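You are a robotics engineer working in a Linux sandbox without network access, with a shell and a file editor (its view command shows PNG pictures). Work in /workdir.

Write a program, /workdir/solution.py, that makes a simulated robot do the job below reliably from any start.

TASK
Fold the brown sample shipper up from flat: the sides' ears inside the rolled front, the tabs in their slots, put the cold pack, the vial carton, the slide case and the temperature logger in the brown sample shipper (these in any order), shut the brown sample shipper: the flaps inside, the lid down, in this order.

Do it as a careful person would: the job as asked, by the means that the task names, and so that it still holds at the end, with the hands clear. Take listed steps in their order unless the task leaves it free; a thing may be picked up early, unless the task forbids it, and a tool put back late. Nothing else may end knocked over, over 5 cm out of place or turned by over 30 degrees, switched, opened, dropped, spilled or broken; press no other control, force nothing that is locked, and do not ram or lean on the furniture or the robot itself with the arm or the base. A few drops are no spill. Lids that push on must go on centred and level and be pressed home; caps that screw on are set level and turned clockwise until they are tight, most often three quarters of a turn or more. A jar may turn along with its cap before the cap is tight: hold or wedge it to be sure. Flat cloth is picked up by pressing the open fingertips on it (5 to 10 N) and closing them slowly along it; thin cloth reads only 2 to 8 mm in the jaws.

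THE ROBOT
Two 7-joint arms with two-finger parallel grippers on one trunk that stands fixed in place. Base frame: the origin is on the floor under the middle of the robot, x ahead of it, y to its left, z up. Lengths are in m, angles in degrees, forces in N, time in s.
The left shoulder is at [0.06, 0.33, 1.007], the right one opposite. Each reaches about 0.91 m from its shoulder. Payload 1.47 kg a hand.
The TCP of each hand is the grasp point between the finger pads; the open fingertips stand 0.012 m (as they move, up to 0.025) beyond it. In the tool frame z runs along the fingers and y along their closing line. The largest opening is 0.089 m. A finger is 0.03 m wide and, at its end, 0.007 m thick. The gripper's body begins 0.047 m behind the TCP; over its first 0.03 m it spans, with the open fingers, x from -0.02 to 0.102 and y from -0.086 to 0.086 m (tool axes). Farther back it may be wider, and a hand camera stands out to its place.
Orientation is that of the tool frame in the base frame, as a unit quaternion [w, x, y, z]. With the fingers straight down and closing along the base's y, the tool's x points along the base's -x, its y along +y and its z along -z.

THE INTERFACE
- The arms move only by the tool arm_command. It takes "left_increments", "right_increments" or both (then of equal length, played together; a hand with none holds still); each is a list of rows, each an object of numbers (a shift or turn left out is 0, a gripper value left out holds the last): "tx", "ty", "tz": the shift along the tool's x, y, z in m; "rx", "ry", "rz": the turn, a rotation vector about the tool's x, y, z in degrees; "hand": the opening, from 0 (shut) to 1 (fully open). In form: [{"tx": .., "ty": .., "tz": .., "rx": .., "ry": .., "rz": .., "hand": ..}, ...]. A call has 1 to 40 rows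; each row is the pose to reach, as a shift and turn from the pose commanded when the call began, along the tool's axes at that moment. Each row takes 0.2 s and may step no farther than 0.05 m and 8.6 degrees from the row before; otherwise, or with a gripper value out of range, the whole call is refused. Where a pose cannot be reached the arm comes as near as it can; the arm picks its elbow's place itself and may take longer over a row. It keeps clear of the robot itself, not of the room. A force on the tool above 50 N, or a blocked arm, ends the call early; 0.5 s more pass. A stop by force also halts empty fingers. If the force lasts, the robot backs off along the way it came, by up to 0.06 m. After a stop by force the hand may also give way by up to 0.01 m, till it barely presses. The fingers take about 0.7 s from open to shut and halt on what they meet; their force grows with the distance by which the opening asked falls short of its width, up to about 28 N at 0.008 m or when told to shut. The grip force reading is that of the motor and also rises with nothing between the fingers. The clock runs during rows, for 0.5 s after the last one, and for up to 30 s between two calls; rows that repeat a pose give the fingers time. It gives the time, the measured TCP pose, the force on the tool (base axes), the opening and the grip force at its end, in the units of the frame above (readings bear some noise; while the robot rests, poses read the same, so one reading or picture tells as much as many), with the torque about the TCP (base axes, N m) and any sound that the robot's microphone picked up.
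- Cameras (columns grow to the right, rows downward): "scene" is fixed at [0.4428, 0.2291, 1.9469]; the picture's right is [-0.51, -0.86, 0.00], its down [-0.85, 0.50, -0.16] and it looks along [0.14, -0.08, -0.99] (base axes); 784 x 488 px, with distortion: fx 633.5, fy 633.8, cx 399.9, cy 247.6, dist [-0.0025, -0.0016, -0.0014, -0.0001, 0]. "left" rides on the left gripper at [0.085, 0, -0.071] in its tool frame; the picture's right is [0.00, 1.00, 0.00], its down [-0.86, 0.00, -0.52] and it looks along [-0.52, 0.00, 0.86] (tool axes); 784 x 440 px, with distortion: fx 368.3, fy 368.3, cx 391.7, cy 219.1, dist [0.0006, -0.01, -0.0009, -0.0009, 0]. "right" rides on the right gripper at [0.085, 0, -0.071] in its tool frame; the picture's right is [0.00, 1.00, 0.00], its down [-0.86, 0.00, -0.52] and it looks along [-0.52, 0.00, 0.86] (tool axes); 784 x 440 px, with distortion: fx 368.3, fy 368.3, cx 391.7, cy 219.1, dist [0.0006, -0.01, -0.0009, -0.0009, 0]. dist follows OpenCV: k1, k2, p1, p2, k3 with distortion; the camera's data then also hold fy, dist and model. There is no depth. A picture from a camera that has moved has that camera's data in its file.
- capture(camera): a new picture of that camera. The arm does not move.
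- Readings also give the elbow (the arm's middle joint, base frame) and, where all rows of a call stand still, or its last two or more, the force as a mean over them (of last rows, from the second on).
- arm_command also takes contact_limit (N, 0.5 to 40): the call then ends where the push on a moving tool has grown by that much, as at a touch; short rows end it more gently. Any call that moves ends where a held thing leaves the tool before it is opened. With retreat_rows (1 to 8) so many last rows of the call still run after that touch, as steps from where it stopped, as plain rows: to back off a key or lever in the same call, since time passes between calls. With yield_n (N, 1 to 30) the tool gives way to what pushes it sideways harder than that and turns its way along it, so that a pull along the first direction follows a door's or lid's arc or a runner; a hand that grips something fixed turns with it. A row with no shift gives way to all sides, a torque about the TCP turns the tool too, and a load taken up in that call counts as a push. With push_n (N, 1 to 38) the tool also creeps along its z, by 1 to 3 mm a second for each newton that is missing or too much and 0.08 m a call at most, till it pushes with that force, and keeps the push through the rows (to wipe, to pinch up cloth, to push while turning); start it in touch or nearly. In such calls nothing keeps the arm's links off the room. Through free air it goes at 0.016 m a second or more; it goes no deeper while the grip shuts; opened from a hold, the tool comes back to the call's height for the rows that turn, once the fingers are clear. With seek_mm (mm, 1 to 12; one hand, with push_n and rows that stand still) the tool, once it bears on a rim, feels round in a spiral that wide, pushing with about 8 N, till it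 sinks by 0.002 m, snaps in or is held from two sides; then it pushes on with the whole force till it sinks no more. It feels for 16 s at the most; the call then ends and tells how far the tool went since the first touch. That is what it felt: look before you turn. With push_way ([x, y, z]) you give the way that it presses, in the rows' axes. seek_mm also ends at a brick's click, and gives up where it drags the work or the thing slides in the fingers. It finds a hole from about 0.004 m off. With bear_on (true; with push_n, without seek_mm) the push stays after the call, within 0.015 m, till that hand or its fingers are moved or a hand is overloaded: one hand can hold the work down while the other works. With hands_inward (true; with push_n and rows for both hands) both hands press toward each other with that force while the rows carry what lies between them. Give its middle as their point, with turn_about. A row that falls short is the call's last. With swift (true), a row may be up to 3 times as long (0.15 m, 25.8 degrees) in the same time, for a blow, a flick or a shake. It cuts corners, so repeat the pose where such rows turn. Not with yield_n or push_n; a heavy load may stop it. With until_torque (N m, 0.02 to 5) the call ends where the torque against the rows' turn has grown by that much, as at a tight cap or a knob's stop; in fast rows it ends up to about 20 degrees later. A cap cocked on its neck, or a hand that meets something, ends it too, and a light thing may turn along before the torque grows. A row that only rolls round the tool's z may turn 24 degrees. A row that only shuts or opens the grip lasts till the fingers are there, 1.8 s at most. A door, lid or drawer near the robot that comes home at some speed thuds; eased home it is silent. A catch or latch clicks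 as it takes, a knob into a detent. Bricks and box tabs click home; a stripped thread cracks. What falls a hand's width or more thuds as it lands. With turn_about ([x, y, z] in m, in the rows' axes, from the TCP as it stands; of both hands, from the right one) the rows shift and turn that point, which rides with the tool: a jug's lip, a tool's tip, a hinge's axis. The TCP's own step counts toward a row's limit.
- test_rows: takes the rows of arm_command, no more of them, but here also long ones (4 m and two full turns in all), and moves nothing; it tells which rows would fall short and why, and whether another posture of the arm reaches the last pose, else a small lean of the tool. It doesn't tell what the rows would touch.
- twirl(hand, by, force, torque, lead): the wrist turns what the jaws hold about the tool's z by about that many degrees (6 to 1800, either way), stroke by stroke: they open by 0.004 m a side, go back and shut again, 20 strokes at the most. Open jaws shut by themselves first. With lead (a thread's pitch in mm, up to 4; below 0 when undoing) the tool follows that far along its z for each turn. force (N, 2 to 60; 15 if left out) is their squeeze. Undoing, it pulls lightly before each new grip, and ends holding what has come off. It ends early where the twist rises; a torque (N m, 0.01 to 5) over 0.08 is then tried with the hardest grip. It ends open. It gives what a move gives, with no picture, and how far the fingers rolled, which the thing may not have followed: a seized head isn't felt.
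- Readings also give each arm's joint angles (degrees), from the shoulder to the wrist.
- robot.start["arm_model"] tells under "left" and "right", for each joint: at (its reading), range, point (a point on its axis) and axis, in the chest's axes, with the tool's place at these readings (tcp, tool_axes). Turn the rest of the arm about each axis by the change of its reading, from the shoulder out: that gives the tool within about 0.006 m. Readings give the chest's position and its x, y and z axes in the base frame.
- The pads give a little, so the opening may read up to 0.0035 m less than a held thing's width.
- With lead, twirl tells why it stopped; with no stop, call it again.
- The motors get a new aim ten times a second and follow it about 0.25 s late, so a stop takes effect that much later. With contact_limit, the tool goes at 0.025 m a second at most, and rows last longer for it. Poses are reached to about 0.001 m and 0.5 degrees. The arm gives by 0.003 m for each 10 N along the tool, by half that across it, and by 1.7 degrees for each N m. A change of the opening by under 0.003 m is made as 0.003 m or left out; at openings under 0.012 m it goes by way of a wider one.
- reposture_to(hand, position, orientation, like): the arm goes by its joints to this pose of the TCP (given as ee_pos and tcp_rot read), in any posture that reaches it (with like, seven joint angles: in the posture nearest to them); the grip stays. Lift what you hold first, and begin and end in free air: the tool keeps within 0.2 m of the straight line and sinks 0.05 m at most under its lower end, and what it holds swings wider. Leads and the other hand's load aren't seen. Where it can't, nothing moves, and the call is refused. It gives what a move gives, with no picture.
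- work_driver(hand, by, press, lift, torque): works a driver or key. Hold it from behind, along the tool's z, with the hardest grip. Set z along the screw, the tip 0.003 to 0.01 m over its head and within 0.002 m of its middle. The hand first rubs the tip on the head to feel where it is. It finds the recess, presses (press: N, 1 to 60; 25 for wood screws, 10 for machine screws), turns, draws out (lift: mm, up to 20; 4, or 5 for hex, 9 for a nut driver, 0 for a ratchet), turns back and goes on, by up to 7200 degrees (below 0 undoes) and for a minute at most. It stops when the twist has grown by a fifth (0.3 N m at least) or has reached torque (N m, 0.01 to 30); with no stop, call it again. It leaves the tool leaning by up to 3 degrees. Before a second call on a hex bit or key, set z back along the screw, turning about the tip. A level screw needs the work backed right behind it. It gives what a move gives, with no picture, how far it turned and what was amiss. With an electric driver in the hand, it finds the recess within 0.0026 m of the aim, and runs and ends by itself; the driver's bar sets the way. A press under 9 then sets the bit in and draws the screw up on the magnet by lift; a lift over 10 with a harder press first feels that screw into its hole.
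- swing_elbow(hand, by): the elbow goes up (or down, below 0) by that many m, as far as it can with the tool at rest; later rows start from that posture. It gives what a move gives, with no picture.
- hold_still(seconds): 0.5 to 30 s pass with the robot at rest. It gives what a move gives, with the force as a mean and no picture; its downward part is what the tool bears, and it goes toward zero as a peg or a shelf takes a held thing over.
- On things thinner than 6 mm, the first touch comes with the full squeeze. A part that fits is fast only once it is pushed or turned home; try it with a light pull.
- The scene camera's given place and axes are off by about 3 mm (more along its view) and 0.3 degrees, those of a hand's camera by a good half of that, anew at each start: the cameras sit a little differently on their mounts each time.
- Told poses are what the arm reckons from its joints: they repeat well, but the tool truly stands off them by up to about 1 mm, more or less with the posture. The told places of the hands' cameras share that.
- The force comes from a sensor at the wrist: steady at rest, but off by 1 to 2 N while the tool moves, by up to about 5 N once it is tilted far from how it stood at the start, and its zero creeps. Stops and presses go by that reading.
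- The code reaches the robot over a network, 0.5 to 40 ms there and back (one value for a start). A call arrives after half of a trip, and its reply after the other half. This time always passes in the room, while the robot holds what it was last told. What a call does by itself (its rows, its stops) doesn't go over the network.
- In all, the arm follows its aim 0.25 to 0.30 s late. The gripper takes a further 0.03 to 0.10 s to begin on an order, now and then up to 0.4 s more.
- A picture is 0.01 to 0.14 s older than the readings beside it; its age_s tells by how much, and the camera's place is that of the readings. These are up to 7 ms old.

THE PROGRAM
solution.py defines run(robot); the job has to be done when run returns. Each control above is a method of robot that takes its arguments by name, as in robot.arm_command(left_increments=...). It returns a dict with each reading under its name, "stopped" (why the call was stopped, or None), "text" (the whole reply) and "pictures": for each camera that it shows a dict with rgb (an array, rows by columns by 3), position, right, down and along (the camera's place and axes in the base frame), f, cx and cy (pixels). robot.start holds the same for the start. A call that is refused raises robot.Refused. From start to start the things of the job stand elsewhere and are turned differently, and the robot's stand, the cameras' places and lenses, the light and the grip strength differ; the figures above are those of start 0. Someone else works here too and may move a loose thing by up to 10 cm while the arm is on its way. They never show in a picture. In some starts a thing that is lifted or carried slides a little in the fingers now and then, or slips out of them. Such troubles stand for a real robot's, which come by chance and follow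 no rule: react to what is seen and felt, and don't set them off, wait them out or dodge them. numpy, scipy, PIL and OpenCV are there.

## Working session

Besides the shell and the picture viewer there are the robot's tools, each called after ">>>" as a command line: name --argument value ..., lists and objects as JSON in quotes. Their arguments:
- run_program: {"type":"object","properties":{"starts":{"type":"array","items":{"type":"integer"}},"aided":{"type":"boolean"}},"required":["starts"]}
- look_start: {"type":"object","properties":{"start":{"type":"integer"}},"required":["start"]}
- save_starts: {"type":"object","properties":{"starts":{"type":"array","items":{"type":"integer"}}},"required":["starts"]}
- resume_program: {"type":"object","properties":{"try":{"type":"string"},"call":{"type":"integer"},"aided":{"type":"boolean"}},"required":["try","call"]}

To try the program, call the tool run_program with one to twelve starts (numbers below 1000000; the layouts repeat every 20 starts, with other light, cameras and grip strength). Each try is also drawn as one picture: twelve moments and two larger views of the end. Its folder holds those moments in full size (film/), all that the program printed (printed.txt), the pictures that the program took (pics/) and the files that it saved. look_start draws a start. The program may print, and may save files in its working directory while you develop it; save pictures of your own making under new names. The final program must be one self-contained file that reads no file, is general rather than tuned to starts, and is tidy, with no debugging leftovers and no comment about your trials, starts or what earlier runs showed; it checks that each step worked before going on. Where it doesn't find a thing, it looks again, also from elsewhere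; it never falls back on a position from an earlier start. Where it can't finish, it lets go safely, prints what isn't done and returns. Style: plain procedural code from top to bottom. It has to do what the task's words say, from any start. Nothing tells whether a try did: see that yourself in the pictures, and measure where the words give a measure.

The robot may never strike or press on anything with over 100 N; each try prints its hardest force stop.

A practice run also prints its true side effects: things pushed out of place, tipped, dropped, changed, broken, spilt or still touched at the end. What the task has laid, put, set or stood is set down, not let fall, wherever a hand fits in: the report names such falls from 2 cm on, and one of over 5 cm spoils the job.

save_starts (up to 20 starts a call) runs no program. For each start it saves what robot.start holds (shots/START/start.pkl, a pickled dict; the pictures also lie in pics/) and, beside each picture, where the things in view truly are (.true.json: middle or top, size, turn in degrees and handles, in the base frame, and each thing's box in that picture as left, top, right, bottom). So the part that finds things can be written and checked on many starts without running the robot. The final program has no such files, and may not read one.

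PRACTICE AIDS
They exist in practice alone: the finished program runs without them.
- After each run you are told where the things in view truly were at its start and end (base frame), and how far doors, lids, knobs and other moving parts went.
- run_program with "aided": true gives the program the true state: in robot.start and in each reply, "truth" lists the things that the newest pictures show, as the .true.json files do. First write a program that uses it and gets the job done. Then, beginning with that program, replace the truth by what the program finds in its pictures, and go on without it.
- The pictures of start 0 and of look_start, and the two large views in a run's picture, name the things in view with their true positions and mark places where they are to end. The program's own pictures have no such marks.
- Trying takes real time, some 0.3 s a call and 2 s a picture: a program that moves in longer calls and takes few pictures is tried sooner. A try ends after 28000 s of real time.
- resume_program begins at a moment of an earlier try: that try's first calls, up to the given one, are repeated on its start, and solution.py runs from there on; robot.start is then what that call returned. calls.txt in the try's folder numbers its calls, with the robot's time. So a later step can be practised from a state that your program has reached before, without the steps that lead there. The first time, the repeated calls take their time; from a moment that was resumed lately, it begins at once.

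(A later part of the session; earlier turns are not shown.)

```bash
cd /workdir && cat fold.py
```

```text
# The way of the rolled front: the angles of its three creases, the finger's place on the inner wall, and its lean.
ROLL = (
    (35, 6, 70, 10, 30), (50, 6, 72, 10, 30), (65, 8, 74, 11, 30), (78, 10, 76, 13, 30), (88, 12, 78, 18, 30),
    (90, 15, 80, 31, 28), (90, 30, 82, 32, 22), (90, 42, 86, 32, 16), (90, 52, 92, 33, 8), (90, 60, 98, 37, 0),
)


def press(hand, newtons, zero):
    """Bears down until the tool feels that much from below, and gives way to what it feels from the side."""
    down = -W + 0.25 * toward_shoulder(hand, where(hand, TIP))
    for _ in range(7):
        felt = force(hand) - zero
        if felt[2] > newtons - 1.5:
            return
        move({hand: shifted(hand, down * min(0.5 * (newtons - felt[2]) + 0.5, 8) + np.clip(felt * (0.3, 0.3, 0), -3, 3))}, step=4)


def hold(hand, u, v, away, lean, newtons):
    """Presses the shipper on the table with the shut fingertips, the hand leaning along away."""
    R = axes(-W * cosd(lean) - away * sind(lean), -away)
    move({hand: [in_reach(hand, pose((u, v, 130), R, NOSE, 0)), pose((u, v, 10), R, NOSE)]})
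    zero = force(hand)
    if not move({hand: pose((u, v, -7), R, NOSE)}, contact_limit=3):
        raise Trouble('the holding hand met nothing')
    press(hand, newtons, zero)
    st('hold')  #DBG
    look()
    if np.linalg.norm(where(hand, NOSE) - (u, v, 3)) > 12:
        raise Trouble('the shipper is not where the hand came down')


def let_go(hand, up):
    p, R = measured(hand)
    move({hand: (p + 3 * Z, R, None)}, step=8)
    move({hand: in_reach(hand, (p + up * Z, R, None))})


def edge_pose(panel, d, w):
    """The shut hand with its narrow face d out from a panel's crease and its tip w above the table."""
    return pose(panel['hinge'] + panel['out'] * d + W * w, panel['R'], panel['nose'], 0)


def edge_place(hand, panel):
    p = where(hand, panel['nose']) - panel['hinge']
    return p @ panel['out'], p[2]


def flat_panel(u, v, out, width, R=None, rise=None, gap=6):
    """A panel that lies flat, with the hand's orientation and the corner of the fingertips that meets its edge."""
    R = axes(-W, out) if R is None else R
    nose = TIP + vec(-15 * np.sign(R[:, 0] @ out), -5 * np.sign(np.round(R[2, 1], 2)), 0)
    return {'hinge': vec(u, v, 0), 'out': out, 'width': width, 'R': R, 'nose': nose, 'rise': rise or 0.42 * width, 'start': width + gap}


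def land(hand, panel):
    """Sets the fingertips on the table beyond a panel's edge; gives the free force and the height asked for."""
    for _ in range(4):
        move({hand: [edge_pose(panel, panel['start'], 30), edge_pose(panel, panel['start'], 8)]})
        zero, w = force(hand), 4
        while w > -4 and force(hand)[2] - zero[2] < 2.5 and edge_place(hand, panel)[1] > -1.5:
            w -= 2
            move({hand: edge_pose(panel, panel['start'], w)}, step=3)
        floor = edge_place(hand, panel)[1]
        if floor < -1.5:
            w, floor = w - floor - 0.3, -0.3
            move({hand: edge_pose(panel, panel['start'], w)})
        if floor < 2:
            panel['floor'] = floor
            return zero, w
        st('landed high', floor)  #DBG
        move({hand: edge_pose(panel, panel['start'], 30)})
        along = np.cross(W, panel['out'])
        panel['hinge'] = panel['hinge'] - 18 * along * np.sign(along @ (panel['hinge'] - (0, 150, 0)) + 0.1)
    raise Trouble('something lies where the finger has to go')


def lift_edge(hand, panel, newtons=17):
    """Presses on a flat panel's edge and carries it up, so that the crease keeps a bend."""
    holder, out, width, start = OTHER[hand], panel['out'], panel['width'], panel['start']
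    outward = -out @ toward_shoulder(hand, panel['hinge'] + out * width)
    for attempt in range(3):
        zero, w = land(hand, panel)
        floor, d, push, braced, more = panel['floor'], width + 2, 0, 0, 4
        for _ in range(8):
            brace = max(0, min(12, 3 + 0.6 * push) - braced)
            d, w, braced = d - more, w - 0.4 * more * max(0, outward), braced + brace
            move({hand: edge_pose(panel, d, w), holder: shifted(holder, out * brace)}, step=2.5)
            felt, (edge, high) = force(hand) - zero, edge_place(hand, panel)
            push = felt @ out
            st('push', round(d, 1), round(w, 1), round(edge, 1), round(high, 1), round(floor, 1))  #DBG
            more = np.clip((newtons + 1 - push) * 0.5 + 0.1 * felt[2] * max(0, -outward), 0, 5)
            w += np.clip(floor - high + 0.4 * (felt[2] - 3), -2, 3)
            if (push > newtons - 2 and felt[2] < 5) or edge < width - 12:
                break
        met = push > newtons / 2
        for step in range(10 if met else 0):
            a = np.degrees(np.arcsin(max(0, high - floor) / width))
            ahead = a + (5 if step == 0 else 8)
            d -= width * (cosd(a) - cosd(ahead)) + np.clip((newtons - push) * 0.5, -1, 3)
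            w += width * (sind(ahead) - sind(a))
            move({hand: edge_pose(panel, d, w)}, step=4)
            push = (force(hand) - zero) @ out
            st('lift', round(edge_place(hand, panel)[1], 1))  #DBG
            if push < 3:
                break
            edge, high = edge_place(hand, panel)
            edge += width - np.sqrt(width ** 2 - (high - floor) ** 2)
            if high - floor > panel['rise']:
                wait(1.5)
                break
        if met:
            panel['hinge'] = panel['hinge'] + out * (edge - width)
        move({hand: edge_pose(panel, start + 3, 25 if met else 3), holder: shifted(holder, out * -0.6 * braced)})
        if push >= 3 or not met:
            return


def crease(hand, panel, angle, dwell, aside=0):
    """Raises a flat panel by its edge and folds it over by angle, while the other hand holds the card."""
    width, start = panel['width'], panel['start']

    def arc(a):
        s, c, push = sind(a), cosd(a), np.interp(a, [20, 60], [6, 3])
        if a <= 90:
            d, w = width * c + 1.5 * s - push, 1.5 + width * s - 1.5 * c - np.interp(a, [50, 85], [7, 10])
        else:
            d, w = (width - 9) * c + (1.5 - push) * s, 1.5 + (width - 9) * s - (1.5 - push) * c
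        return clear(d, w, np.interp(a, [45, 90], [0, 1]))

    def clear(d, w, part=1):
        p, R, gap = edge_pose(panel, d, w)
        return p + S['turn'] @ V * aside * part, R, gap

    move({hand: in_reach(hand, edge_pose(panel, start + 1, 70))})
    for attempt in range(3):
        lift_edge(hand, panel)
        move({hand: edge_pose(panel, start + 2, 7)})
        move({hand: edge_pose(panel, start + 2, max(panel['floor'], 0) + 1)}, step=3)
        st('free')  #DBG
        zero = force(hand)
        move({hand: arc(10)}, step=4)
        move({hand: [arc(a) for a in (18, 27, 36, 45)]})
        st('45', S['reading'][hand + '_elbow'])  #DBG
        borne = np.linalg.norm(force(hand) - zero)
        move({hand: [arc(a) for a in np.linspace(45, angle, 11)[1:]]})
        st('max', np.array(edge_place(hand, panel)))  #DBG
        borne = max(borne, np.linalg.norm(force(hand) - zero))
        if dwell:
            wait(dwell)
        back = start - width / 2 - 4
        move({hand: [arc(a) for a in (120, 95) if a < angle] + [clear(back, width + 2), in_reach(hand, clear(back, 95))]})
        st('rest')  #DBG
        if borne > 1.8:
            return
    raise Trouble('a panel does not come up')


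def bend_ear(hand, su, sv):
    """Swings an ear of a raised side in and far past its place, so that it rests square."""
    name = '%s %s ear' % ('near' if su < 0 else 'far', 'front' if sv < 0 else 'back')
    if bent(name):
        return
    up, inward, along = vec(su * sind(12), 0, cosd(12)), vec(-su * cosd(12), 0, sind(12)), sv * V
    root = vec(su * 76.5, sv * 88.3, 1.5) + 13 * up
    R = axes(-W, along)
    R = lean_for_reach(hand, [root + vec(su * u, sv * v, 30) for u, v in ((30, 35), (-30, 25), (-45, -15), (-20, -40))], R, toward_shoulder(hand, root)) @ R
    outline = np.array([(x, y * side, z) for x in (-15, 15) for side in (-1, 1) for y, z in ((5, 0), (12, -7), (13, -18))]) @ R.T

    def arc(a, r=33, high=0):
        normal = inward * cosd(a) - along * sind(a)
        return pose(root + r * (along * cosd(a) + inward * sind(a)) - normal * (1.5 + max(outline @ normal)) + W * (high + max(0, -5 - min(outline[:, 2]))), R, TIP, 0)

    S['folds'][name] = (0, 50, 105)
    move({hand: [in_reach(hand, arc(-20, 38, 80)), arc(-20, 38, 45), arc(-20, 38, 4)]})
    move({hand: [arc(a) for a in (0, 20, 40, 60, 80, 100, 115, 130, 145, 157, 168)]})
    st('ear')  #DBG
    wait(3)
    move({hand: [arc(140), arc(110), arc(75), arc(65, 38), arc(65, 38, 70)]})
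    st('ear rest')  #DBG
    S['folds'][name] = (80, 105)


def bent(name):
    return min(S['folds'].get(name, (0,))) > 0


def raise_panel(name, rests, *how):
    """Creases a panel that is still flat, and notes between which angles it then rests."""
    if not bent(name):
        S['folds'][name] = (0, rests[1] / 2, rests[1])
        crease(*how)
        S['folds'][name] = rests


def raise_far_side():
    lifter, sv = ('left', 1) if S['place'][2] > -10 else ('right', -1)
    hold(OTHER[lifter], -30, 20 if sv > 0 else 62, -sv * V, 40, 27)
    air(lifter, ((110, 42 + 160 * sv, 130), -U))
    raise_panel('far side', (62, 90), lifter, flat_panel(76.5, 42, U, 44.5, rot(U, -30 * sv) @ axes(-W, -U)), 142, 4, 25 * sv)
    air(lifter, ((110, 42 + 180 * sv, 130), -U))
    let_go(OTHER[lifter], 70)


def raise_near_side():
    hold('right', 25, -40, -V, 40, 27)
    air('left', ((-130, 200, 130), -U))
    raise_panel('near side', (62, 90), 'left', flat_panel(-76.5, -35, -U, 44.5), 142, 4, 30)
    air('left', ((-100, 190, 130), -U), ((-100, 190, 130), V))
    look()
    bend_ear('left', -1, 1)
    bend_ear('left', 1, 1)
    air('left', ((0, 170, 170), V))
    let_go('right', 100)


def slant_for(point):
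    """The least lean toward the robot, about the shipper's length, with which the right hand reaches a point."""
    return next((a for a in range(0, 30, 2) if stretch('right', *pose(point, rot(V, -a) @ axes(-W, U))[:2]) < FULL_REACH - 5), 30)


def free_spot(places):
    """Where along the inner wall's edge the items leave most room for the finger."""
    def room(u):
        return min(10, clearance(placed(grid((u - 13, u, u + 13), (-188, -200, -213, -226), 0), S['place']), places)) - 0.02 * abs(u)

    return max((0, -15, 15, -32, 32, -42, 42, -52, 52, -69, 69), key=room)


def curl_front():
    """Bends the front ears in, then creases the inner wall and the front wall so that both keep a bend."""
    u = free_spot(find_items())
    air('right', ((40, -200, 160), -V))
    hold('left', 0, 35, V, 30, 27)
    bend_ear('right', 1, -1)
    air('right', ((0, -170, 130), -V))
    bend_ear('right', -1, -1)
    R = rot(V, -slant_for((u, -100, 65))) @ axes(-W, -V)
    inner = flat_panel(u, -143.3, -V, 44.7 if 20 < abs(u) < 62 else 42.2, R, rise=29)
    S['folds'] = {'roof': (0, 12), 'front': (0, 6)} | S['folds']
    raise_panel('inner', (50, 85), 'right', inner, 135, 1)
    raise_panel('front', (28, 62), 'right', flat_panel(u, inner['hinge'][1] + 51.8, -V, 53.3, R, rise=26, gap=30), 80, 3)
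    let_go('left', 110)


def chain(a, b, c, s):
    """The point (v, w) on the inner wall's outside, s from its crease, at these angles of the front's creases."""
    v = -91.5 - 45 * cosd(a) - 6.8 * cosd(a + b) - s * cosd(a + b + c) - 1.5 * sind(a + b + c)
    w = 1.5 + 45 * sind(a) + 6.8 * sind(a + b) + s * sind(a + b + c) - 1.5 * cosd(a + b + c)
    return v, w


def square_sides():
    """Draws both sides upright with the left fingers on the back ears, and holds the shipper down by them."""
    R = axes(-W, V)

    def tips(w, gap):
        return pose((0, 87, w), R, (0, 0, tip_z(gap)), gap)

    move({'left': [tips(110, 89), tips(57, 89)]})
    zero = force('left')
    for w, gap in ((50, 89), (47, 82), (44, 75), (41, 69), (38, 63), (31, 66)):
        move({'left': tips(w, gap)})
        st('sq', w, opening('left'))  #DBG
    if force('left')[2] - zero[2] < 3:
        raise Trouble('the back ears are not under the fingers')


def roll_front(slant):
    """Stands the front wall up, rolls the inner wall over the ears and pinches it against the front wall."""
    def finger(v, w, lean, gap):
        return pose((0, v, w), rot(U, lean) @ rot(V, -slant) @ axes(-W, U), (-15 if slant else 0, -gap / 2, tip_z(gap)), gap)

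    move({'right': [in_reach('right', finger(-160, 100, 30, 40)), finger(-148, 50, 30, 40)]})
    S['folds'] |= {'front': (28, 60, 92), 'roof': (0, 45, 90), 'inner': (50, 95, 140)}
    for a, b, c, s, lean in ROLL:
        v, w = chain(a, b, c, s)
        move({'right': finger(v, w, lean, (v + 93.5) / cosd(lean) if a == 90 else 39)}, step=6, turn=4)
        st('roll', a, b, c, opening('right'), S['reading']['right_gripper_force'])  #DBG
        if force('right')[2] > 18:
            raise Trouble('the inner wall jams')
    move({'right': finger(-72, 10, 0, 22)})
    move({'right': finger(-85, 10, 0, 0)})
    st('g', opening('right'), S['reading']['right_gripper_force'])  #DBG
    if opening('right') > 26:
        raise Trouble('the inner wall has not rolled over')


def seat_tabs(slant):
    """Presses on the rolled front with the left hand while the right one works the tabs into their slots."""
    let_go('left', 50)
    air('left', ((-30, 170, 130), V), ((-30, 170, 130), -U))
    corner = TIP + vec(15, 0, 0)
    for back, aside in ((10, 0), (10, 8), (20, 8), (20, 16), (25, 24)):
        R = rot(U, -back) @ rot(V, -max(30, 28 + slant) - aside) @ axes(-W, -U)
        way = [pose(point, R, corner) for point in ((-75, 0, 120), (-64, -70, 75), (-62, -85.5, 58), (-62, -91, 35))]
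        if can_reach('left', way):
            break
    log('lean', back, aside, slant)  #DBG
    move({'left': way[:-1]})
    zero, S['clicks'] = force('left'), 0
    for newtons in (24, 30, 34, 36):
        move({'right': shifted('right', (0, 0, 0), 10)})
        press('left', newtons, zero)
        st('pressed', where('left', corner))  #DBG
        move({'right': shifted('right', (0, 0, 0), 0)})
        st('shut', where('left', corner), opening('right'))  #DBG
        move({'right': shifted('right', (0, 0, 0), 12)})
        st('light', where('left', corner), opening('right'), S['clicks'])  #DBG
        if S['clicks'] >= 2:
            press('left', 38, zero)
            wait(3)
            st('home', where('left', corner))  #DBG
            break
    let_go('left', 15)
    move({'left': way[1::-1]})
    park('left')
    move({'right': shifted('right', (0, 0, 0), 36)})
    move({'right': shifted('right', (0, 20, 0), 80)})
    let_go('right', 100)
    st('up')  #DBG
    if S['clicks'] < 2:
        raise Trouble('the tabs did not click home')


def lock_front():
    if len(S['folds']['front']) > 1:
        slant = slant_for((0, -70, 60))
        square_sides()
        roll_front(slant)
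        seat_tabs(slant)
        S['folds'] |= {name: (90,) for name in S['folds']}
```

```bash
cd /workdir && cat see.py
```

```text
def both_sides(*points):
    return list(points) + [(-u, v) for u, v in points]


def blank_panels():
    """Each panel of the blank: its parent, a point on its crease, the way it points when flat, and its outline."""
    panels = {
        'base': (None, (0, 0), U, both_sides((76.5, -91.5), (76.5, 91.5))),
        'front': ('base', (0, -91.5), -V, both_sides((77.5, -91.5), (77.5, -136.5))),
        'roof': ('front', (0, -136.5), -V, both_sides((73, -136.5), (73, -143.3))),
        'inner': ('roof', (0, -143.3), -V, both_sides((73, -143.3), (71, -185.5))),
        'back': ('base', (0, 91.5), V, both_sides((76, 91.5), (76, 136.5))),
        'lid': ('back', (0, 136.5), V, both_sides((71.5, 136.5), (71.5, 309.5))),
        'flap': ('lid', (0, 309.5), V, both_sides((66, 309.5), (55, 345.5))),
    }
    for su, side in ((-1, 'near'), (1, 'far')):
        for name, parent, hinge, out, outline in (
            ('side', 'base', (76.5, 0), su * U, [(76.5, -88.3), (121, -88.3), (121, 88.3), (76.5, 88.3)]),
            ('front ear', side + ' side', (0, -88.3), -V, [(79, -88.3), (119.5, -88.3), (119.5, -127), (109, -146), (79, -146)]),
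            ('back ear', side + ' side', (0, 88.3), V, [(79, 88.3), (119.5, 88.3), (119.5, 121.5), (109, 140.5), (79, 140.5)]),
            ('tab', 'inner', (0, -185.5), -V, [(24, -185.5), (59, -185.5), (59, -188), (24, -188)]),
            ('wing', 'lid', (71.5, 0), su * U, [(71.5, 140.5), (85, 146), (97.5, 161), (108.5, 182), (108.5, 288), (71.5, 302)]),
        ):
            panels[side + ' ' + name] = (parent, (su * hinge[0], hinge[1]), out, [(su * u, v) for u, v in outline])
    return panels


PANELS = blank_panels()
STRAY = 2500
TINT = {'shipper': vec(0.12, 0.14), 'cold pack': vec(-0.52, -0.5), 'vial carton': vec(0.08, 0.64), 'slide case': vec(-0.65, 0.23), 'temperature logger': vec(0.46, 0.44)}


def solids(thing):
    """A thing as convex sets of corners, each marked as firm or as the room that a loose panel may take."""
    if thing in ITEMS:
        return [(np.array([(x, y, z) for x in (-0.5, 0.5) for y in (-0.5, 0.5) for z in (0, 1)]) * ITEMS[thing]['size'], True)]
    found = []
    for name, panel in PANELS.items():
        corners, firm = np.array([(u, v, w) for u, v in panel[3] for w in (0, 3)], float), True
        while name:
            angles, (name, hinge, out, _) = S['folds'].get(name, (0,)), PANELS[name]
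            corners = np.vstack([(corners - (*hinge, 1.5)) @ rot(np.cross(out, W), a).T + (*hinge, 1.5) for a in angles])
            firm = firm and len(angles) == 1
        found.append((corners, firm))
    return found


def placed(points, place):
    """Points of a thing in the base frame; a place is x, y and yaw on the table."""
    return points @ rot(Z, place[2]).T + (place[0], place[1], TABLE)


def take_picture(camera):
    picture = S['robot'].capture(camera=camera)['pictures'][camera]
    return prepared(picture, camera)  #DBG
def prepared(picture, camera):  #DBG
    logs = np.log(cv2.GaussianBlur(picture['rgb'].astype(np.float32), (0, 0), 0.8) + 12)
    return picture | {'name': camera, 'chroma': logs[..., :2] - logs[..., 1:]}


def in_camera(picture, points):
    """Points of the base frame in a camera's axes, corrected for how the camera sits on its mount."""
    mount, frame = S['mount'][picture['name']], np.column_stack([picture[key] for key in ('right', 'down', 'along')])
    return ((points - np.array(picture['position']) * 1000) @ frame + mount[:3]) @ Rotation.from_rotvec(mount[3:], degrees=True).as_matrix()


def rays(local):
    return local[..., :2] / np.maximum(local[..., 2:], 1)


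def chroma_at(picture, ray):
    """The picture's chroma along a grid of rays; not a number outside the picture."""
    x, y = np.moveaxis(np.clip(ray, -2, 2), -1, 0)
    (k1, k2, p1, p2, k3), r = picture.get('dist', np.zeros(5)), x * x + y * y
    gain = 1 + r * (k1 + r * (k2 + r * k3))
    column = picture['f'] * (x * gain + 2 * p1 * x * y + p2 * (r + 2 * x * x)) + picture['cx'] - 0.5
    row = picture.get('fy', picture['f']) * (y * gain + 2 * p2 * x * y + p1 * (r + 2 * y * y)) + picture['cy'] - 0.5
    return cv2.remap(picture['chroma'], column.astype(np.float32), row.astype(np.float32), cv2.INTER_LINEAR, borderValue=(np.nan, np.nan))


def chroma_of(picture, points):
    return chroma_at(picture, rays(in_camera(picture, points)))


def likeness(picture, chroma, thing):
    """How far each chroma has gone from the table's toward the thing's (1), and whether it passes for the thing's."""
    tint, rest = TINT[thing], np.nan_to_num(chroma - S['table'][picture['name']], nan=0)
    along, across = rest @ tint / (tint @ tint), rest @ (tint[1], -tint[0]) / (tint @ tint)
    return along, (along > 0.5) & (along < 2.5) & (np.abs(across) < (0.8 if thing == 'shipper' else 0.45) * along)


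def grid(x, y, z):
    return np.stack(np.broadcast_arrays(np.asarray(x, float)[:, None], y, z), -1)


def search(picture, thing, x, y, yaws):
    """The place on this grid of the table where the thing's outline best frames its colour, and how well (0 to 1)."""
    cell, height = x[1] - x[0], ITEMS[thing]['size'][2] if thing in ITEMS else 3
    top, foot = (likeness(picture, chroma_of(picture, grid(x, y, TABLE + z)), thing)[1].astype(np.float32) for z in (height, 0))
    shape = solids(thing)
    half = int(max(np.linalg.norm(corners[:, :2], axis=1).max() for corners, _ in shape) / cell) + 8
    best = (-1, None)
    for yaw in yaws:
        mask = np.zeros((2 * half + 1,) * 2, np.uint8)
        for corners, _ in shape:
            cv2.fillConvexPoly(mask, cv2.convexHull(np.round((corners @ rot(Z, yaw).T)[:, 1::-1] / cell + half).astype(np.int32)), 1)
        inside, outside = (cv2.distanceTransform(side, cv2.DIST_L2, 3) for side in (mask, 1 - mask))
        rim, around = (inside > 0) & (inside < (3.5 if thing in ITEMS else 8)), (outside > 1) & (outside < 7)
        score = cv2.filter2D(top, -1, rim / rim.sum(), borderType=0) - cv2.filter2D(top * foot, -1, around / around.sum(), borderType=0)
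        i, j = np.unravel_index(score.argmax(), score.shape)
        best = max(best, (score[i, j], vec(x[i], y[j], yaw)), key=lambda entry: entry[0])
    return best[1], best[0]


def silhouette(picture, thing, place, reach):
    """Points on the firm part of a thing's outline in a picture, their outward normals, and the hulls of its solids."""
    points, normals, hulls = [np.zeros((0, 3))], [np.zeros((0, 2))], []
    for corners, firm in solids(thing):
        local = in_camera(picture, placed(corners, place))
        hull = ConvexHull(rays(local))
        hulls.append(hull.equations)
        for ends, equation in zip(hull.simplices, hull.equations):
            n = int(np.linalg.norm(corners[ends[0]] - corners[ends[1]]) / 4)
            if firm and n > 2 and local[ends, 2].min() > 1:
                points.append(np.linspace(*corners[ends], n + 2)[1:-1])
                normals.append(np.tile(equation[:2], (n, 1)))
    points, normals = np.vstack(points), np.vstack(normals)
    local = in_camera(picture, placed(points, place))
    probes = rays(local)[:, None] + normals[:, None] * np.linspace(1, reach + 3, 4)[:, None] / local[:, None, 2:]
    free = ~covered(probes, hulls).any(1) & (local[:, 2] > 80)
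    return points[free], normals[free], hulls


def covered(ray, hulls, margin=0):
    return np.any([(ray @ hull[:, :2].T + hull[:, 2] < margin).all(-1) for hull in hulls], 0)


def find_edges(picture, thing, place, reach):
    """Outline points for which the picture shows an edge within reach, their normals and the edge's ray along them."""
    points, normals, _ = silhouette(picture, thing, place, reach)
    if not len(points):
        return picture, points, normals, np.zeros(0)
    local = in_camera(picture, placed(points, place))
    pitch = np.maximum(0.5 / picture['f'], 0.4 / local[:, 2])
    offsets = np.arange(-int(reach / 0.4) - 4, int(reach / 0.4) + 5) * pitch[:, None]
    chroma = chroma_at(picture, rays(local)[:, None] + normals[:, None] * offsets[..., None])
    along, alike = likeness(picture, chroma, thing)
    along = np.clip(along, -0.3, 1.6)
    step = sum(along[:, 4 - k:-4 - k] - np.roll(along, -k, 1)[:, 4:-4] for k in (1, 2, 3))
    step *= alike[:, :-8] & (along[:, 8:] < 0.5) & np.isfinite(chroma[:, 8:, 0]) & (np.abs(offsets[:, 4:-4]) * local[:, 2:] < reach)
    weight = np.maximum(step - 0.8 * step.max(1, keepdims=True), 0) * (np.abs(np.arange(step.shape[1]) - step.argmax(1)[:, None]) < 4)
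    good = step.max(1) > 1
    edge = (rays(local) * normals).sum(1) + (weight * offsets[:, 4:-4]).sum(1) / np.maximum(weight.sum(1), 1e-9)
    return picture, points[good], normals[good], edge[good]


def misfit(edges, place):
    """How far, in mm, the found edges lie from the outline at this place."""
    apart = []
    for picture, points, normals, edge in edges:
        local = in_camera(picture, placed(points, place))
        apart.append(((rays(local) * normals).sum(1) - edge) * local[:, 2])
    return np.concatenate(apart)


def fit(pictures, thing, guess, cameras=()):
    """Fits a thing's place to the edges in these pictures, and with it the mounts of the named cameras.

    Also gives how many edge points agree along the thing's width and along its length."""
    spread = np.concatenate([(30, 30, 10)] + [np.repeat((3, 0.3) if name == 'scene' else (1.2, 0.17), 3) for name in cameras])
    prior = np.r_[guess, np.zeros(6 * len(cameras))]

    def errors(values):
        S['mount'].update(zip(cameras, values[3:].reshape(-1, 6)))
        apart = misfit(edges, values[:3])
        return np.r_[np.sign(apart) * np.sqrt(np.log1p((apart * 8 / reach) ** 2)), (values - prior) / spread * 2]

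    values = prior
    for reach in (16, 12, 8, 5):
        edges = [find_edges(picture, thing, values[:3], reach) for picture in pictures]
        values = least_squares(errors, values, x_scale=spread, max_nfev=25).x
        S['mount'].update(zip(cameras, values[3:].reshape(-1, 6)))
    agree = np.abs(misfit(edges, values[:3])) < 1.5
    moved = [np.abs(misfit(edges, values[:3] + shift) - misfit(edges, values[:3])) > 0.6 for shift in rot(Z, values[2]).T[:2]]
    S['edges'] = edges  #DBG
    return values[:3], min((agree & sensed).sum() for sensed in moved)


def stray_card(pictures, place):
    """The largest area, in square mm, that a picture shows as card near the shipper but outside its outline."""
    areas, points = [], placed(grid(np.arange(-170, 170, 2), np.arange(-230, 390, 2), 0), place)
    for picture in pictures:
        local = in_camera(picture, points)
        card = likeness(picture, chroma_at(picture, rays(local)), 'shipper')[1] & (local[..., 2] > 80)
        card[card] = ~covered(rays(local[card]), silhouette(picture, 'shipper', place, 0)[2], 3 / local[card][:, 2:])
        areas.append(4 * int(cv2.morphologyEx(card.astype(np.uint8), cv2.MORPH_OPEN, np.ones((3, 3))).sum()))
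    S['strays'] = areas  #DBG
    return max(areas)


def best_match(pictures, thing):
    if thing in ITEMS:
        area = np.arange(200, 900, 1.5), np.arange(-450, 400, 1.5), range(0, 180, 6)
    else:
        area = np.arange(0, 1000, 3), np.arange(-500, 800, 3), range(-45, 46, 3)
    return max((search(picture, thing, *area) for picture in pictures), key=lambda match: match[1])


def look_for(thing, pictures):
    """A thing's rough place in these pictures, or failing that in new ones from other places."""
    for hand, x, y in (('right', 480, -130), ('left', 480, 170), ('right', 380, -250), (None, 0, 0)):
        place, score = best_match(pictures, thing)
        log('search', thing, place, round(score, 2))  #DBG
        if score > 0.6:
            return place
        if hand is None:
            raise Trouble('the %s is not to be seen' % thing)
        move({hand: (vec(x, y, 1130), rest_pose(hand)[1], OPEN)})
        pictures = [take_picture(hand)]
        park(hand)


def set_place(place):
    S['place'], S['origin'], S['turn'] = place, vec(place[0], place[1], TABLE), rot(Z, place[2])


def find_shipper():
    """Finds the flat blank, and learns from it each camera's colour cast and how it sits on its mount."""
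    unwind()
    rest()
    pictures = [take_picture(camera) for camera in CAMERAS]
    for picture in pictures:
        S['table'][picture['name']] = np.nanmedian(chroma_of(picture, grid(np.arange(500, 800, 5), np.arange(-400, 600, 5), TABLE)), (0, 1))
    set_place(look_for('shipper', pictures))
    over_lid = in_reach('left', pose((20, 90, 200), rot(V, -20) @ axes(-W, U), gap=OPEN))
    over_front = in_reach('right', (to_base((0, -190, 240)) - (60, 60, 0), rest_pose('right')[1], OPEN))
    move({'left': over_lid, 'right': over_front})
    pictures += [take_picture(hand) for hand in OTHER]
    park('left')
    move({'right': in_reach('right', pose((0, -140, 130), axes(-W, U), gap=OPEN))})
    pictures.append(take_picture('right'))
    middle = placed(grid(np.arange(-55, 56, 5), np.arange(-170, 320, 5), 3), S['place'])
    for camera in CAMERAS:
        chroma = np.vstack([chroma_of(picture, middle) for picture in pictures if picture['name'] == camera])
        card = likeness({'name': camera}, chroma, 'shipper')[1]
        if card.sum() > 100:
            S['table'][camera] = np.median(chroma[card], 0) - TINT['shipper']
    place, support = fit(pictures, 'shipper', S['place'], CAMERAS)
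    if support < 100 or stray_card(pictures, place) > STRAY:
        S['mount'] = {camera: np.zeros(6) for camera in CAMERAS}
        raise Trouble('the pictures of the blank do not agree')
    set_place(place)
    S['home'] = place
    seen('found', support)  #DBG


def shipper_found():
    """Measures where the shipper is now; false if a panel sticks out where it should not."""
    pictures = S['pictures'] = [take_picture(camera) for camera in CAMERAS]
    for lost in (False, True):
        guess = best_match(pictures, 'shipper')[0] if lost else S['place']
        place, support = fit(pictures, 'shipper', guess)
        place = place if support >= 20 else guess
        if stray_card(pictures, place) < STRAY and (support >= 20 or not lost):
            set_place(place)
            seen('look', support)  #DBG
            return True
        log('look failed', place, support, S['strays'])  #DBG
    return False


def look():
    if not shipper_found():
        raise Trouble('the shipper does not look as it should')
```

```bash
cd /workdir && cat load.py lid.py
```

```text
def clearance(points, places):
    """How far these points of the base frame stay from the items at these places; below 0 inside one."""
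    least = 99
    for name, place in places.items():
        out = np.abs((points.reshape(-1, 3) - (place[0], place[1], 0)) @ rot(Z, place[2]))[:, :2] - np.array(ITEMS[name]['size'][:2]) / 2
        least = min(least, (np.linalg.norm(np.maximum(out, 0), axis=1) + np.minimum(out.max(1), 0)).min())
    return least


def find_items():
    """The places of the items that are not in the shipper yet."""
    return {name: fit(S['pictures'], name, look_for(name, S['pictures']))[0] for name in ITEMS if name not in S['loaded']}


def in_shipper_frame(place):
    return to_box((place[0], place[1], TABLE)), rot(Z, place[2] - S['place'][2]) @ U


def close_look(hand, name, near):
    """An item's place in a new picture of the hand's camera, taken from the label in the middle of its top."""
    picture, around, (length, width, height) = take_picture(hand), np.arange(-150, 150, 1.5), ITEMS[name]['size']
    guess, score = search(picture, name, near[0] + around, near[1] + around, range(0, 180, 6))
    if score < 0.5:
        raise Trouble('the %s is not under the hand' % name)
    floor = 3 * all(np.abs(in_shipper_frame(guess)[0][:2]) < (76, 91))
    x, y = (np.arange(-side / 2 - 6, side / 2 + 6, 0.4) for side in (length, width))
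    coloured = likeness(picture, chroma_of(picture, placed(grid(x, y, floor + height), guess)), name)[0] > 0.5
    for outline in cv2.findContours(coloured.astype(np.uint8), cv2.RETR_LIST, cv2.CHAIN_APPROX_NONE)[0]:
        (column, row), sides, turn = cv2.minAreaRect(outline)
        if np.abs(0.4 * np.sort(sides) - (0.5 * width, 0.72 * length)).max() < 4:
            middle = placed(vec(x[0] + 0.4 * row, y[0] + 0.4 * column, 0), guess)
            seen_item(name, vec(middle[0], middle[1], guess[2] - (turn + 45) % 90 + 45), score, 'label')  #DBG
            return vec(middle[0], middle[1], guess[2] - (turn + 45) % 90 + 45)
    seen_item(name, fit([picture], name, guess)[0], score, 'NO LABEL')  #DBG
    return fit([picture], name, guess)[0]


def grip_pose(grip, centre, along, high, gap=None):
    """The pose that holds an item between two upright faces, the hand's top leaning away from the camera's side."""
    lean = grip['lean']
    R = rot(np.cross(along, W), lean) @ axes(-W, along)
    point = centre + W * (5 + 15 * abs(sind(lean)) + high) + along * 5 * sind(lean)
    return pose(point, R, (0, 0, tip_z(grip['width'])), gap)


def wrist_room(hand, R):
    """How many degrees this orientation is from the ends of the wrist's range."""
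    yaw = lean_and_yaw(hand, R)[1] * (1 if hand == 'left' else -1)
    return min(yaw, 315 - yaw)


def finger_room(name, side):
    """How far the fingers stay from the other items when they take this one by its width (side 1) or its length (0)."""
    half, others = ITEMS[name]['size'][side] / 2, {other: place for other, place in S['items'].items() if other != name}
    fingers = grid((-15, 0, 15), (-half - 18, -half - 7, half + 7, half + 18), 0) @ rot(Z, 90 - 90 * side)
    return clearance(placed(fingers, S['items'][name]), others)


def plan_grip(name, side, goal, steepest):
    """The hand, the least lean and the camera's side at both ends with which an arm reaches an item and its goal."""
    plans, (centre, along) = [], in_shipper_frame(S['items'][name] + (0, 0, 90 - 90 * side))
    for hand, lean, here, there in product(OTHER, range(-15, steepest + 1, 5), (along, -along), (V, -V)):
        grip = {'hand': hand, 'lean': lean, 'width': ITEMS[name]['size'][side], 'here': here, 'there': there, 'goal': goal}
        ends = [grip_pose(grip, centre, here, 30), grip_pose(grip, goal, there, 55)]
        far = max(stretch(hand, p, R) for p, R, _ in ends)
        if far < FULL_REACH and all(wrist_room(hand, R) > 0 for _, R, _ in ends):
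            yaws = [lean_and_yaw(hand, R)[1] for _, R, _ in ends]
            plans.append((abs(lean) + 0.03 * (np.ptp(yaws) + np.abs(yaws).max()) + 4 * (hand == 'left') + 0.3 * max(0, far - REACH), grip))
    return min(plans, key=lambda plan: plan[0])[1] if plans else None


def choose_grip(name):
    """A grip that takes an item to its spot, or else one that brings it to the free table before the shipper."""
    choices = [(1, vec(*ITEMS[name]['spot'], 3), 30), (1, BEFORE_SHIPPER, 45), (0, BEFORE_SHIPPER, 45)]
    for choice in sorted(choices, key=lambda choice: -min(finger_room(name, choice[0]), -5)):
        grip = plan_grip(name, *choice)
        if grip:
            return grip
    raise Trouble('the %s is out of reach' % name)


def make_way(hand):
    side = 1 if hand == 'left' else -1
    aside = vec(300, 470 * side, 1130)
    if np.linalg.norm(S['aim'][hand][0] - aside) > 5:
        park(hand)
        move({hand: (aside, rot(Z, 50 * side) @ DOWN, OPEN)})


def pick_up(name):
    """Looks at an item from close by and grips it; gives the grip, the item's middle and the camera's side."""
    for _ in range(3):
        grip, before = choose_grip(name), S['items'][name]
        hand, here, width = grip['hand'], grip['here'], grip['width']
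        log(name, hand, grip['lean'], grip['goal'], width, round(finger_room(name, 1)))  #DBG
        make_way(OTHER[hand])
        move({hand: [in_reach(hand, grip_pose(grip, in_shipper_frame(before)[0], here, high, width + 10), FULL_REACH) for high in (110, 60)]})
        place = S['items'][name] = close_look(hand, name, before)
        if np.linalg.norm((place - before)[:2]) < 15 and abs(sind(place[2] - before[2])) < 0.25:
            break
    else:
        raise Trouble('the %s does not stay in place' % name)
    centre, along = in_shipper_frame(place)
    here = max((rot(W, turn) @ along for turn in (0, 90, 180, 270)), key=lambda way: way @ here)
    move({hand: grip_pose(grip, centre, here, 24)})
    if move({hand: grip_pose(grip, centre, here, 0)}, contact_limit=4):
        st('met', where(hand, vec(0, 0, tip_z(width))))  #DBG
        move({hand: shifted(hand, (0, 0, 0), width + 3)})
        if move({hand: grip_pose(grip, centre, here, 0)}, contact_limit=8):
            raise Trouble('the fingers met something on the way to the %s' % name)
    move({hand: grip_pose(grip, centre, here, 0, width - 9)})
    st('grip', opening(hand))  #DBG
    if abs(opening(hand) - width + 1) > 4:
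        raise Trouble('the %s is not in the fingers' % name)
    return grip, centre, here


def carry(name):
    """Sets an item down at its spot in the shipper, or before the shipper, and looks where it has come to lie."""
    grip, centre, here = pick_up(name)
    hand, there, width = grip['hand'], grip['there'], grip['width']
    S['carrier'] = hand
    low = [(centre, here, 28), (vec(grip['goal'][0], -150, 0), there, 52)] if centre[1] < -170 else [(centre, here, 53)]
    way = [(centre, here, 8)] + low
    for goal in (grip['goal'], BEFORE_SHIPPER):
        over = [(goal * (1, 1, 0), there, 53)]
        move({hand: [in_reach(hand, grip_pose(grip, *point), FULL_REACH) for point in way + over]}, carrying=True)
        st('over', opening(hand))  #DBG
        if abs(opening(hand) - width + 1) > 4:
            raise Trouble('the %s slipped out of the fingers' % name)
        move({hand: grip_pose(grip, goal, there, -4)}, carrying=True, contact_limit=3)
        st('down', opening(hand), where(hand, vec(0, 0, tip_z(width))))  #DBG
        if measured(hand)[0][2] < grip_pose(grip, goal, there, 12)[0][2]:
            break
        way = over
    move({hand: shifted(hand, (0, 0, 0), width + 6)})
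    S['carrier'] = None
    move({hand: in_reach(hand, grip_pose(grip, goal, there, 70), FULL_REACH)}, step=20)
    S['items'][name] = close_look(hand, name, to_base(goal))


def load_next():
    """Puts in the item that leaves the fingers most room."""
    S['items'] = find_items()
    name = max(S['items'], key=lambda name: finger_room(name, 1))
    for _ in range(4):
        carry(name)
        centre, along = in_shipper_frame(S['items'][name])
        if np.linalg.norm(centre[:2] - ITEMS[name]['spot']) < 6 and abs(along[0]) < 0.15:
            S['loaded'].append(name)
            return
    raise Trouble('the %s is not at its spot' % name)


def side_pose(side, v, high, gap, tilt=0):
    """The right fingers astride a side; tilt turns them with the shipper about its front edge."""
    R = rot(U, 30) @ axes(-W, -V)
    return pose(vec(0, -93, 0) + rot(U, tilt) @ (vec(76.5 * side, 93 + v, 28) - high * R[:, 2]), rot(U, tilt) @ R, (0, 0, tip_z(3)), gap)


def take_side(side, v):
    move({'right': [in_reach('right', side_pose(side, v, 100, 26)), side_pose(side, v, 35, 26), side_pose(side, v, 0, 26)]})
    move({'right': side_pose(side, v, 0, 0)})
    st('side', opening('right'))  #DBG
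    if not 1 < opening('right') < 6:
        raise Trouble('the side is not in the fingers')


def slide_shipper(x, y):
    """Draws the shipper by its near side to this place, square to the robot."""
    if np.abs(S['place'] - (x, y, 0)).max() > 8:
        take_side(-1, 0)
        set_place(vec(x, y, 0))
        move({'right': side_pose(-1, 0, 0, 0)}, step=15, turn=2)
        move({'right': side_pose(-1, 0, 0, 26)})
        move({'right': in_reach('right', side_pose(-1, 0, 70, 26))})
        st('slid')  #DBG


def slide_for_creases():
    """The lid's end comes to lie where the base lay, so that the hand has free room around it."""
    x, y, _ = S['home']
    nearer = np.clip(x - 540, 0, 40)
    slide_shipper(x - nearer, max(y - 245, -100) if nearer < 30 else -100)


def slide_for_shutting():
    """The far wing comes within reach of the upright right hand."""
    x = S['place'][0]
    slide_shipper(x, -100 if x < 520 else -160)


def crease_near_wing():
    hold('right', 25, 215, -V, 40, 29)
    air('left', ((-130, 260, 200), -U))
    raise_panel('near wing', (30, 60), 'left', flat_panel(-71.5, 235, -U, 37), 96, 0)
    air('left', ((-50, 330, 130), -U))
    let_go('right', 100)


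def crease_far_wing():
    hold('right', -15, 245, -V, 40, 29)
    air('left', ((110, 370, 130), -U))
    raise_panel('far wing', (30, 60), 'left', flat_panel(71.5, 272, U, 37, rot(U, -30) @ axes(-W, -U)), 96, 0)
    air('left', ((60, 370, 130), -U))
    let_go('right', 100)


def crease_flap():
    hold('right', 0, 195, -V, 40, 29)
    air('left', ((0, 380, 130), V))
    raise_panel('flap', (80, 115), 'left', flat_panel(0, 309.5, V, 36), 170, 5)
    let_go('right', 100)


def lid_axes(a):
    """The lid's hinge, its direction and its outer normal when it has swung by a from flat."""
    wall = min(90, max(0.6 * a, a - 11))
    return vec(0, 91.5 + 45 * cosd(wall), 1.5 + 45 * sind(wall)), vec(0, cosd(a), sind(a)), vec(0, sind(a), -cosd(a))


def lid_pose(a):
    """The shut left fingers behind the lid."""
    hinge, along, normal = lid_axes(a)
    R = rot(U, -42) @ axes(-W, -V)
    if a < 50:
        return pose(hinge + 173 * along + 1.5 * normal, R, TIP + vec(15, 0, -22), 0)
    return pose(hinge + 151 * along + normal * (1.5 + 15 * abs(R[:, 0] @ normal)), R, TIP, 0)


def straddle_pose(a, edge, depth, push=0):
    """One left finger on the lid, the other beside its near wing: edge out from the middle and depth under the lid."""
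    hinge, along, normal = lid_axes(a)
    lean = np.degrees(np.arcsin((depth + 1.5) / OPEN))
    R = rot(U, np.clip(a - 180, -46, -27)) @ rot(V, -lean) @ axes(-W, -V)
    point = hinge + 136 * along + (OPEN * cosd(lean) - edge) * U + normal * (1.5 + 15 * abs(R[:, 0] @ normal) - push)
    return pose(point, R, (0, np.sign(R[0, 1]) * OPEN / 2, tip_z(OPEN)), OPEN)


def far_wing_pose(a, edge, depth):
    """The shut right fingers beside the far wing: edge out from the middle and depth under the lid."""
    hinge, along, normal = lid_axes(a)
    R = rot(V, 3) @ axes(-W, U)
    deepest = min(R @ vec(0, y * side, z) @ normal for side in (-1, 1) for y, z in ((5, 0), (12, -7)))
    return pose(hinge + 122 * along + edge * U - normal * (depth + deepest), R, NOSE, 0)


def get_under_lid():
    """Tips the shipper so that the left fingers get under the flat lid, and lifts the lid's end."""
    take_side(1, 15)
    R = rot(U, -40) @ axes(-W, -V)
    move({'left': [pose((0, 360, 120), R, TIP, 0), pose((0, 345, 13), R, TIP, 0)]})
    move({'right': side_pose(1, 15, 0, 0, 7)}, step=6, turn=2)
    move({'left': pose((0, 295, 13), R, TIP, 0)}, step=15)
    move({'right': side_pose(1, 15, 0, 0), 'left': lid_pose(12)}, step=6, turn=2)
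    move({'right': side_pose(1, 15, 0, 16)})
    move({'right': side_pose(1, -45, 0, 16)}, step=20)
    move({'right': side_pose(1, -45, 0, 0)})
    st('regrip')  #DBG
    move({'left': [lid_pose(a) for a in (20, 30, 40, 49)]}, step=20)


def get_behind_lid():
    take_side(1, -45)
    p, R, _ = lid_pose(50)
    move({'left': [(p + S['turn'] @ by, R, 0) for by in (vec(0, 80, 70), vec(0, 60, 0))]})


def swing_lid():
    """Swings the lid over till it is half shut, and brings a finger beside each wing."""
    move({'left': [lid_pose(a) for a in (60, 70, 80, 90, 100)]}, step=20)
    move({'left': [straddle_pose(105, 110, -1.5), straddle_pose(110, 110, -1.5), straddle_pose(120, 105, 35), straddle_pose(134, 105, 35)]}, step=15)
    st('lid')  #DBG
    wait(3)
    move({'right': side_pose(1, -45, 0, 20)})
    move({'right': side_pose(1, -45, 40, 20)}, step=15)
    move({'right': [in_reach('right', shifted('right', (65, -10, 10), 0)), in_reach('right', far_wing_pose(134, 118, 35), FULL_REACH), far_wing_pose(134, 105, 35)]})
    st('free')  #DBG


def tuck_wings():
    """Squeezes both wings square between the hands and lowers the lid till the sides have caught them."""
    def both(a, edge, depth, squeeze):
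        return {'left': straddle_pose(a, edge - 3 - squeeze, depth), 'right': far_wing_pose(a, edge - squeeze, depth)}

    for fold, squeeze in ((46, 0), (57, 0.5), (68, 1), (79, 2), (90, 3)):
        move(both(134, 71.5 + 37 * cosd(fold) + 1.5 * sind(fold), 6 + 37 * sind(fold), squeeze), step=3)
        st('fold', fold)  #DBG
    for squeeze in (6.5, 9, 12):
        move(both(134, 73, 43, squeeze), step=4)
        st('squeeze', squeeze)  #DBG
        zero = force('left')
        for a in (137, 140, 144, 148, 153):
            move(both(a, 73, 43, squeeze), step=8)
            st('lower', a)  #DBG
            if force('left')[2] - zero[2] > 6:
                break
        else:
            move(both(153, 88, 43, 0), step=5)
            st('off')  #DBG
            move({'right': in_reach('right', shifted('right', (15, 0, 60)))})
            park('right')
            return
    raise Trouble('the wings do not go inside')


def press_lid():
    """Presses the lid down till it is flush; it must get there with little force."""
    zero = force('left')
    for a, push in ((158, 0), (163, 0), (168, 0), (172, 0), (176, 0), (180, 0), (180, 3), (180, 6)):
        move({'left': straddle_pose(a, 92, 15, push)}, step=6)
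        st('lid', a, push)  #DBG
        if force('left')[2] - zero[2] > (12 if a < 180 else 8 + 3 * push):
            raise Trouble('the lid does not go down')
    wait(4)
    let_go('left', 100)


def lid_state():
    """How the lid stands in new pictures."""
    for state, back, lid in (('caught', (85, 92), (55, 75, 92)), ('raised', (35, 55, 75), (5, 35)), ('flat', (0, 15), (0, 10))):
        S['folds'] |= {'back': back, 'lid': lid}
        if shipper_found():
            return state
    raise Trouble('the lid does not look as it should')


def shut_lid():
    state = lid_state() if 'lid' in S['folds'] else 'flat'
    log('lid is', state)  #DBG
    S['folds'] |= {'back': (0, 45, 90), 'lid': (0, 45, 90)}
    if state == 'caught':
        p, R, _ = straddle_pose(150, 92, 15)
        move({'left': [(p + 70 * Z, R, OPEN), (p, R, OPEN)]})
    else:
        if state == 'flat':
            get_under_lid()
        else:
            get_behind_lid()
        swing_lid()
        tuck_wings()
    press_lid()
    S['folds'] |= {name: (90,) for name in S['folds']}
```

```bash
cd /workdir && cat main.py dbg.py tr.sh; grep -n "=====" runs/049_start20/log.txt; grep -n "297\.\|296\.\|298\." runs/049_start20/calls.txt | head
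```

```text
def clear_hands():
    """Sets down or lets go of what the fingers hold and takes both hands away."""
    for hand in ('right', 'left'):
        try:
            p, R = measured(hand)
            if S['reading'][hand + '_gripper_force'] > 5 and opening(hand) > 1:
                if hand == S['carrier']:
                    move({hand: (vec(p[0], p[1], TABLE + 20), R, None)}, contact_limit=3)
                p, R = measured(hand)
                move({hand: (p, R, opening(hand) + 12)})
            if p[2] < 1020:
                move({hand: in_reach(hand, (p - 70 * R[:, 2], R, None), FULL_REACH)}, step=15)
            park(hand)
        except (Trouble, S['robot'].Refused) as trouble:
            print('The %s hand did not get clear: %s.' % (hand, trouble))
    S['carrier'] = None


def succeeds(step):
    """Does a step and looks at the outcome; after trouble it looks anew and tries again."""
    before = dict(S['folds'])
    for attempt in range(4):
        try:
            if attempt and step is not find_shipper:
                rest()
                look()
            step()
            rest()
            if shipper_found():
                return True
            S['folds'] = {name: tuple({*angles, *before.get(name, (0,))}) for name, angles in S['folds'].items()}
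            print('Trouble: the shipper does not look as it should.')
        except (Trouble, S['robot'].Refused) as trouble:
            print('Trouble: %s.' % trouble)
            log('TROUBLE', trouble, [(k, S['reading'][k]) for k in S['reading'] if 'joint a' in k or 'ee_pos' in k]); st('end')  #DBG
            clear_hands()
    return False


def run(robot):
    S.clear()
    S.update(robot=robot, reading=robot.start, clicks=0, carrier=None, folds={}, loaded=[], table={}, mount={camera: np.zeros(6) for camera in CAMERAS})
    S['aim'] = {hand: measured(hand) for hand in OTHER}
    steps = [
        ('find the blank', find_shipper),
        ('raise the far side', raise_far_side),
        ('raise the near side and bend the back ears in', raise_near_side),
        ('bend the front ears in and crease the front', curl_front),
        ('roll the front and seat its tabs', lock_front),
        *[('put in item %d' % number, load_next) for number in (1, 2, 3, 4)],
        ('make room for the lid', slide_for_creases),
        ('crease the near wing', crease_near_wing),
        ('crease the far wing', crease_far_wing),
        ('crease the flap', crease_flap),
        ('make room for the hands', slide_for_shutting),
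        ('tuck the flaps in and shut the lid', shut_lid),
    ]
    first = begin(robot)  #DBG
    for number, (what, step) in enumerate(steps):
        if number < first: continue  #DBG
        mark(number, what)  #DBG
        if not succeeds(step):
            print('Not done: %s.' % '; '.join(what for what, _ in steps[number:]))
            return
    wait(10); look(); st('end')  #DBG
    print('The shipper is folded, loaded and shut.')
import json, pickle, time
np.set_printoptions(precision=1, suppress=True, linewidth=200)
SHORT = {'left side':'LS','right side':'RS','left front ear':'LFe','right front ear':'RFe','left back ear':'LBe','right back ear':'RBe','front wall':'FW','wall top':'WT','inner wall':'IW','back wall':'BW','lid':'LID','left lid wing':'LW','right lid wing':'RW','lid flap':'FL'}
TR = {}
RESUME = None
def log(*a):
    with open('log.txt', 'a') as f: print(*a, file=f)
def note(r):
    t = r.get('truth')
    if t:
        for th in (t['things'] if isinstance(t, dict) else t): TR[th['name']] = dict(th, t=S['reading']['t'])
def heard(r, ways, options):
    known = ('stops so far', 'stopped', 'text', 't', 'pictures', 'truth', 'chest position', 'chest axes')
    extra = {k: r[k] for k in r if k not in known and not k.startswith(('left_', 'right_')) and 'joints allow' not in k}
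    if extra and not all(k.startswith('stopped in row') for k in extra): log('   EXTRA', r['t'], extra)
    if r['stopped'] and ('contact_limit' not in options or 'left the' in r['stopped']): log('   STOP', r['stopped'][:90])
    note(r)
    with open('log.jsonl', 'a') as f:
        f.write(json.dumps({k: r[k] for k in r if k.startswith(('left_', 'right_')) or k == 't'} | {'aim_' + h: [S['aim'][h][0].tolist(), S['aim'][h][1].tolist()] for h in OTHER}) + '\n')
def st(*tag):
    if 'turn' not in S: return
    now = S['reading']['t']
    a = {n[21:]: t for n, t in TR.items() if 'shipper' in n and 'now' in t}
    t = TR.get('brown sample shipper')
    d = (np.round(to_box(np.array(t['centre']) * 1000)), round(t['yaw'] - S['place'][2], 1), t['tilt']) if t else ()
    old = S.setdefault('shown', {})
    new = {k: round(a[k]['now']) for k in SHORT if k in a and (abs(a[k]['now'] - old.get(k, 0)) > 1.5 or tag == ('end',))}
    old.update(new)
    short = lambda v: '(' + ' '.join('%.0f' % x for x in v) + ')'
    log('%5.1f' % now, *tag, 'L' + short(force('left')), 'R' + short(force('right')), ' '.join('%s=%d%s' % (SHORT[k], new[k], '' if a[k]['t'] >= now - 0.01 else '?') for k in new), *(('|', short(d[0][:2]), d[1], d[2] or '') if d and (np.abs(d[0][:2]).max() > 2.5 or abs(d[1]) > 1.2 or d[2]) else ()))
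def seen(tag, support):
    t = TR.get('brown sample shipper')
    log('   %s' % tag, S['place'], 'err', (S['place'] - (t['centre'][0] * 1000, t['centre'][1] * 1000, t['yaw'])) if t else '', 'n', support, [len(e[1]) for e in S['edges']], 'stray', S['strays'], 'call', S['robot'].calls)
def seen_item(name, place, score, support):
    t = TR.get(name); d = ''
    if t: d = place - (t['centre'][0] * 1000, t['centre'][1] * 1000, t['yaw']); d[2] = (d[2] + 90) % 180 - 90; d = (d, t['centre'][2], t['tilt'])
    log('   item', name, in_shipper_frame(place)[0][:2], 'err', d, round(score, 2), support, 'call', S['robot'].calls)
class Counted:
    def __init__(self, robot): self.robot, self.calls, self.start, self.Refused = robot, 0, robot.start, robot.Refused
    def __getattr__(self, name):
        def call(**k):
            self.calls += 1
            r = getattr(self.robot, name)(**k)
            if name == 'capture': note(r)
            return r
        return call
def mark(number, what):
    log('=====', number, what, S['reading']['t'], 'call', S['robot'].calls)
    with open('state%d.txt' % number, 'w') as f: f.write(repr(pickle.dumps({k: S[k] for k in ('folds', 'loaded', 'table', 'mount', 'place', 'home') if k in S} | {'calls': S['robot'].calls})))
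def begin(robot):
    S['robot'] = Counted(robot); note(robot.start)
    if not RESUME: return 0
    S.update(pickle.loads(RESUME[1])); S['robot'].calls = S.pop('calls'); set_place(S['place']); look()
    return RESUME[0]
# usage: tr.sh RUN [before]
for d in runs/$1_start*; do echo "######## $d"; grep -v "held thing left\|unwound\|^search\|stopped in row.*contact\|heard" $d/log.txt | grep -B${2:-2} "TROUBLE\|STOP\|NO LABEL\|look failed" | sed -e "s/(1 is at the shoulder)//; s/'\([a-z]*\)_ee_pos', /\1 /g; s/'[a-z]*_joint angles', //g; s/out of reach, approached as far as the arm can//" | cut -c1-250 | head -${3:-24}; done
1:===== 0 find the blank 0.0 call 0
7:===== 1 raise the far side 24.5 call 13
22:===== 2 raise the near side and bend the back ears in 82.7 call 55
43:===== 3 bend the front ears in and crease the front 175.9 call 109
80:===== 4 roll the front and seat its tabs 297.6 call 180
175:===== 5 put in item 1 567.1 call 350
197:===== 6 put in item 2 626.6 call 378
208:===== 7 put in item 3 657.5 call 394
218:===== 8 put in item 4 686.3 call 410
227:===== 9 make room for the lid 713.8 call 426
232:===== 10 crease the near wing 737.0 call 436
256:===== 11 crease the far wing 816.6 call 504
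272:===== 12 crease the flap 868.9 call 545
288:===== 13 make room for the hands 931.5 call 586
292:===== 14 tuck the flaps in and shut the lid 953.1 call 595
177:177 297.6 s arm_command
178:178 297.6 s capture
179:179 297.6 s capture
180:180 297.7 s capture
```

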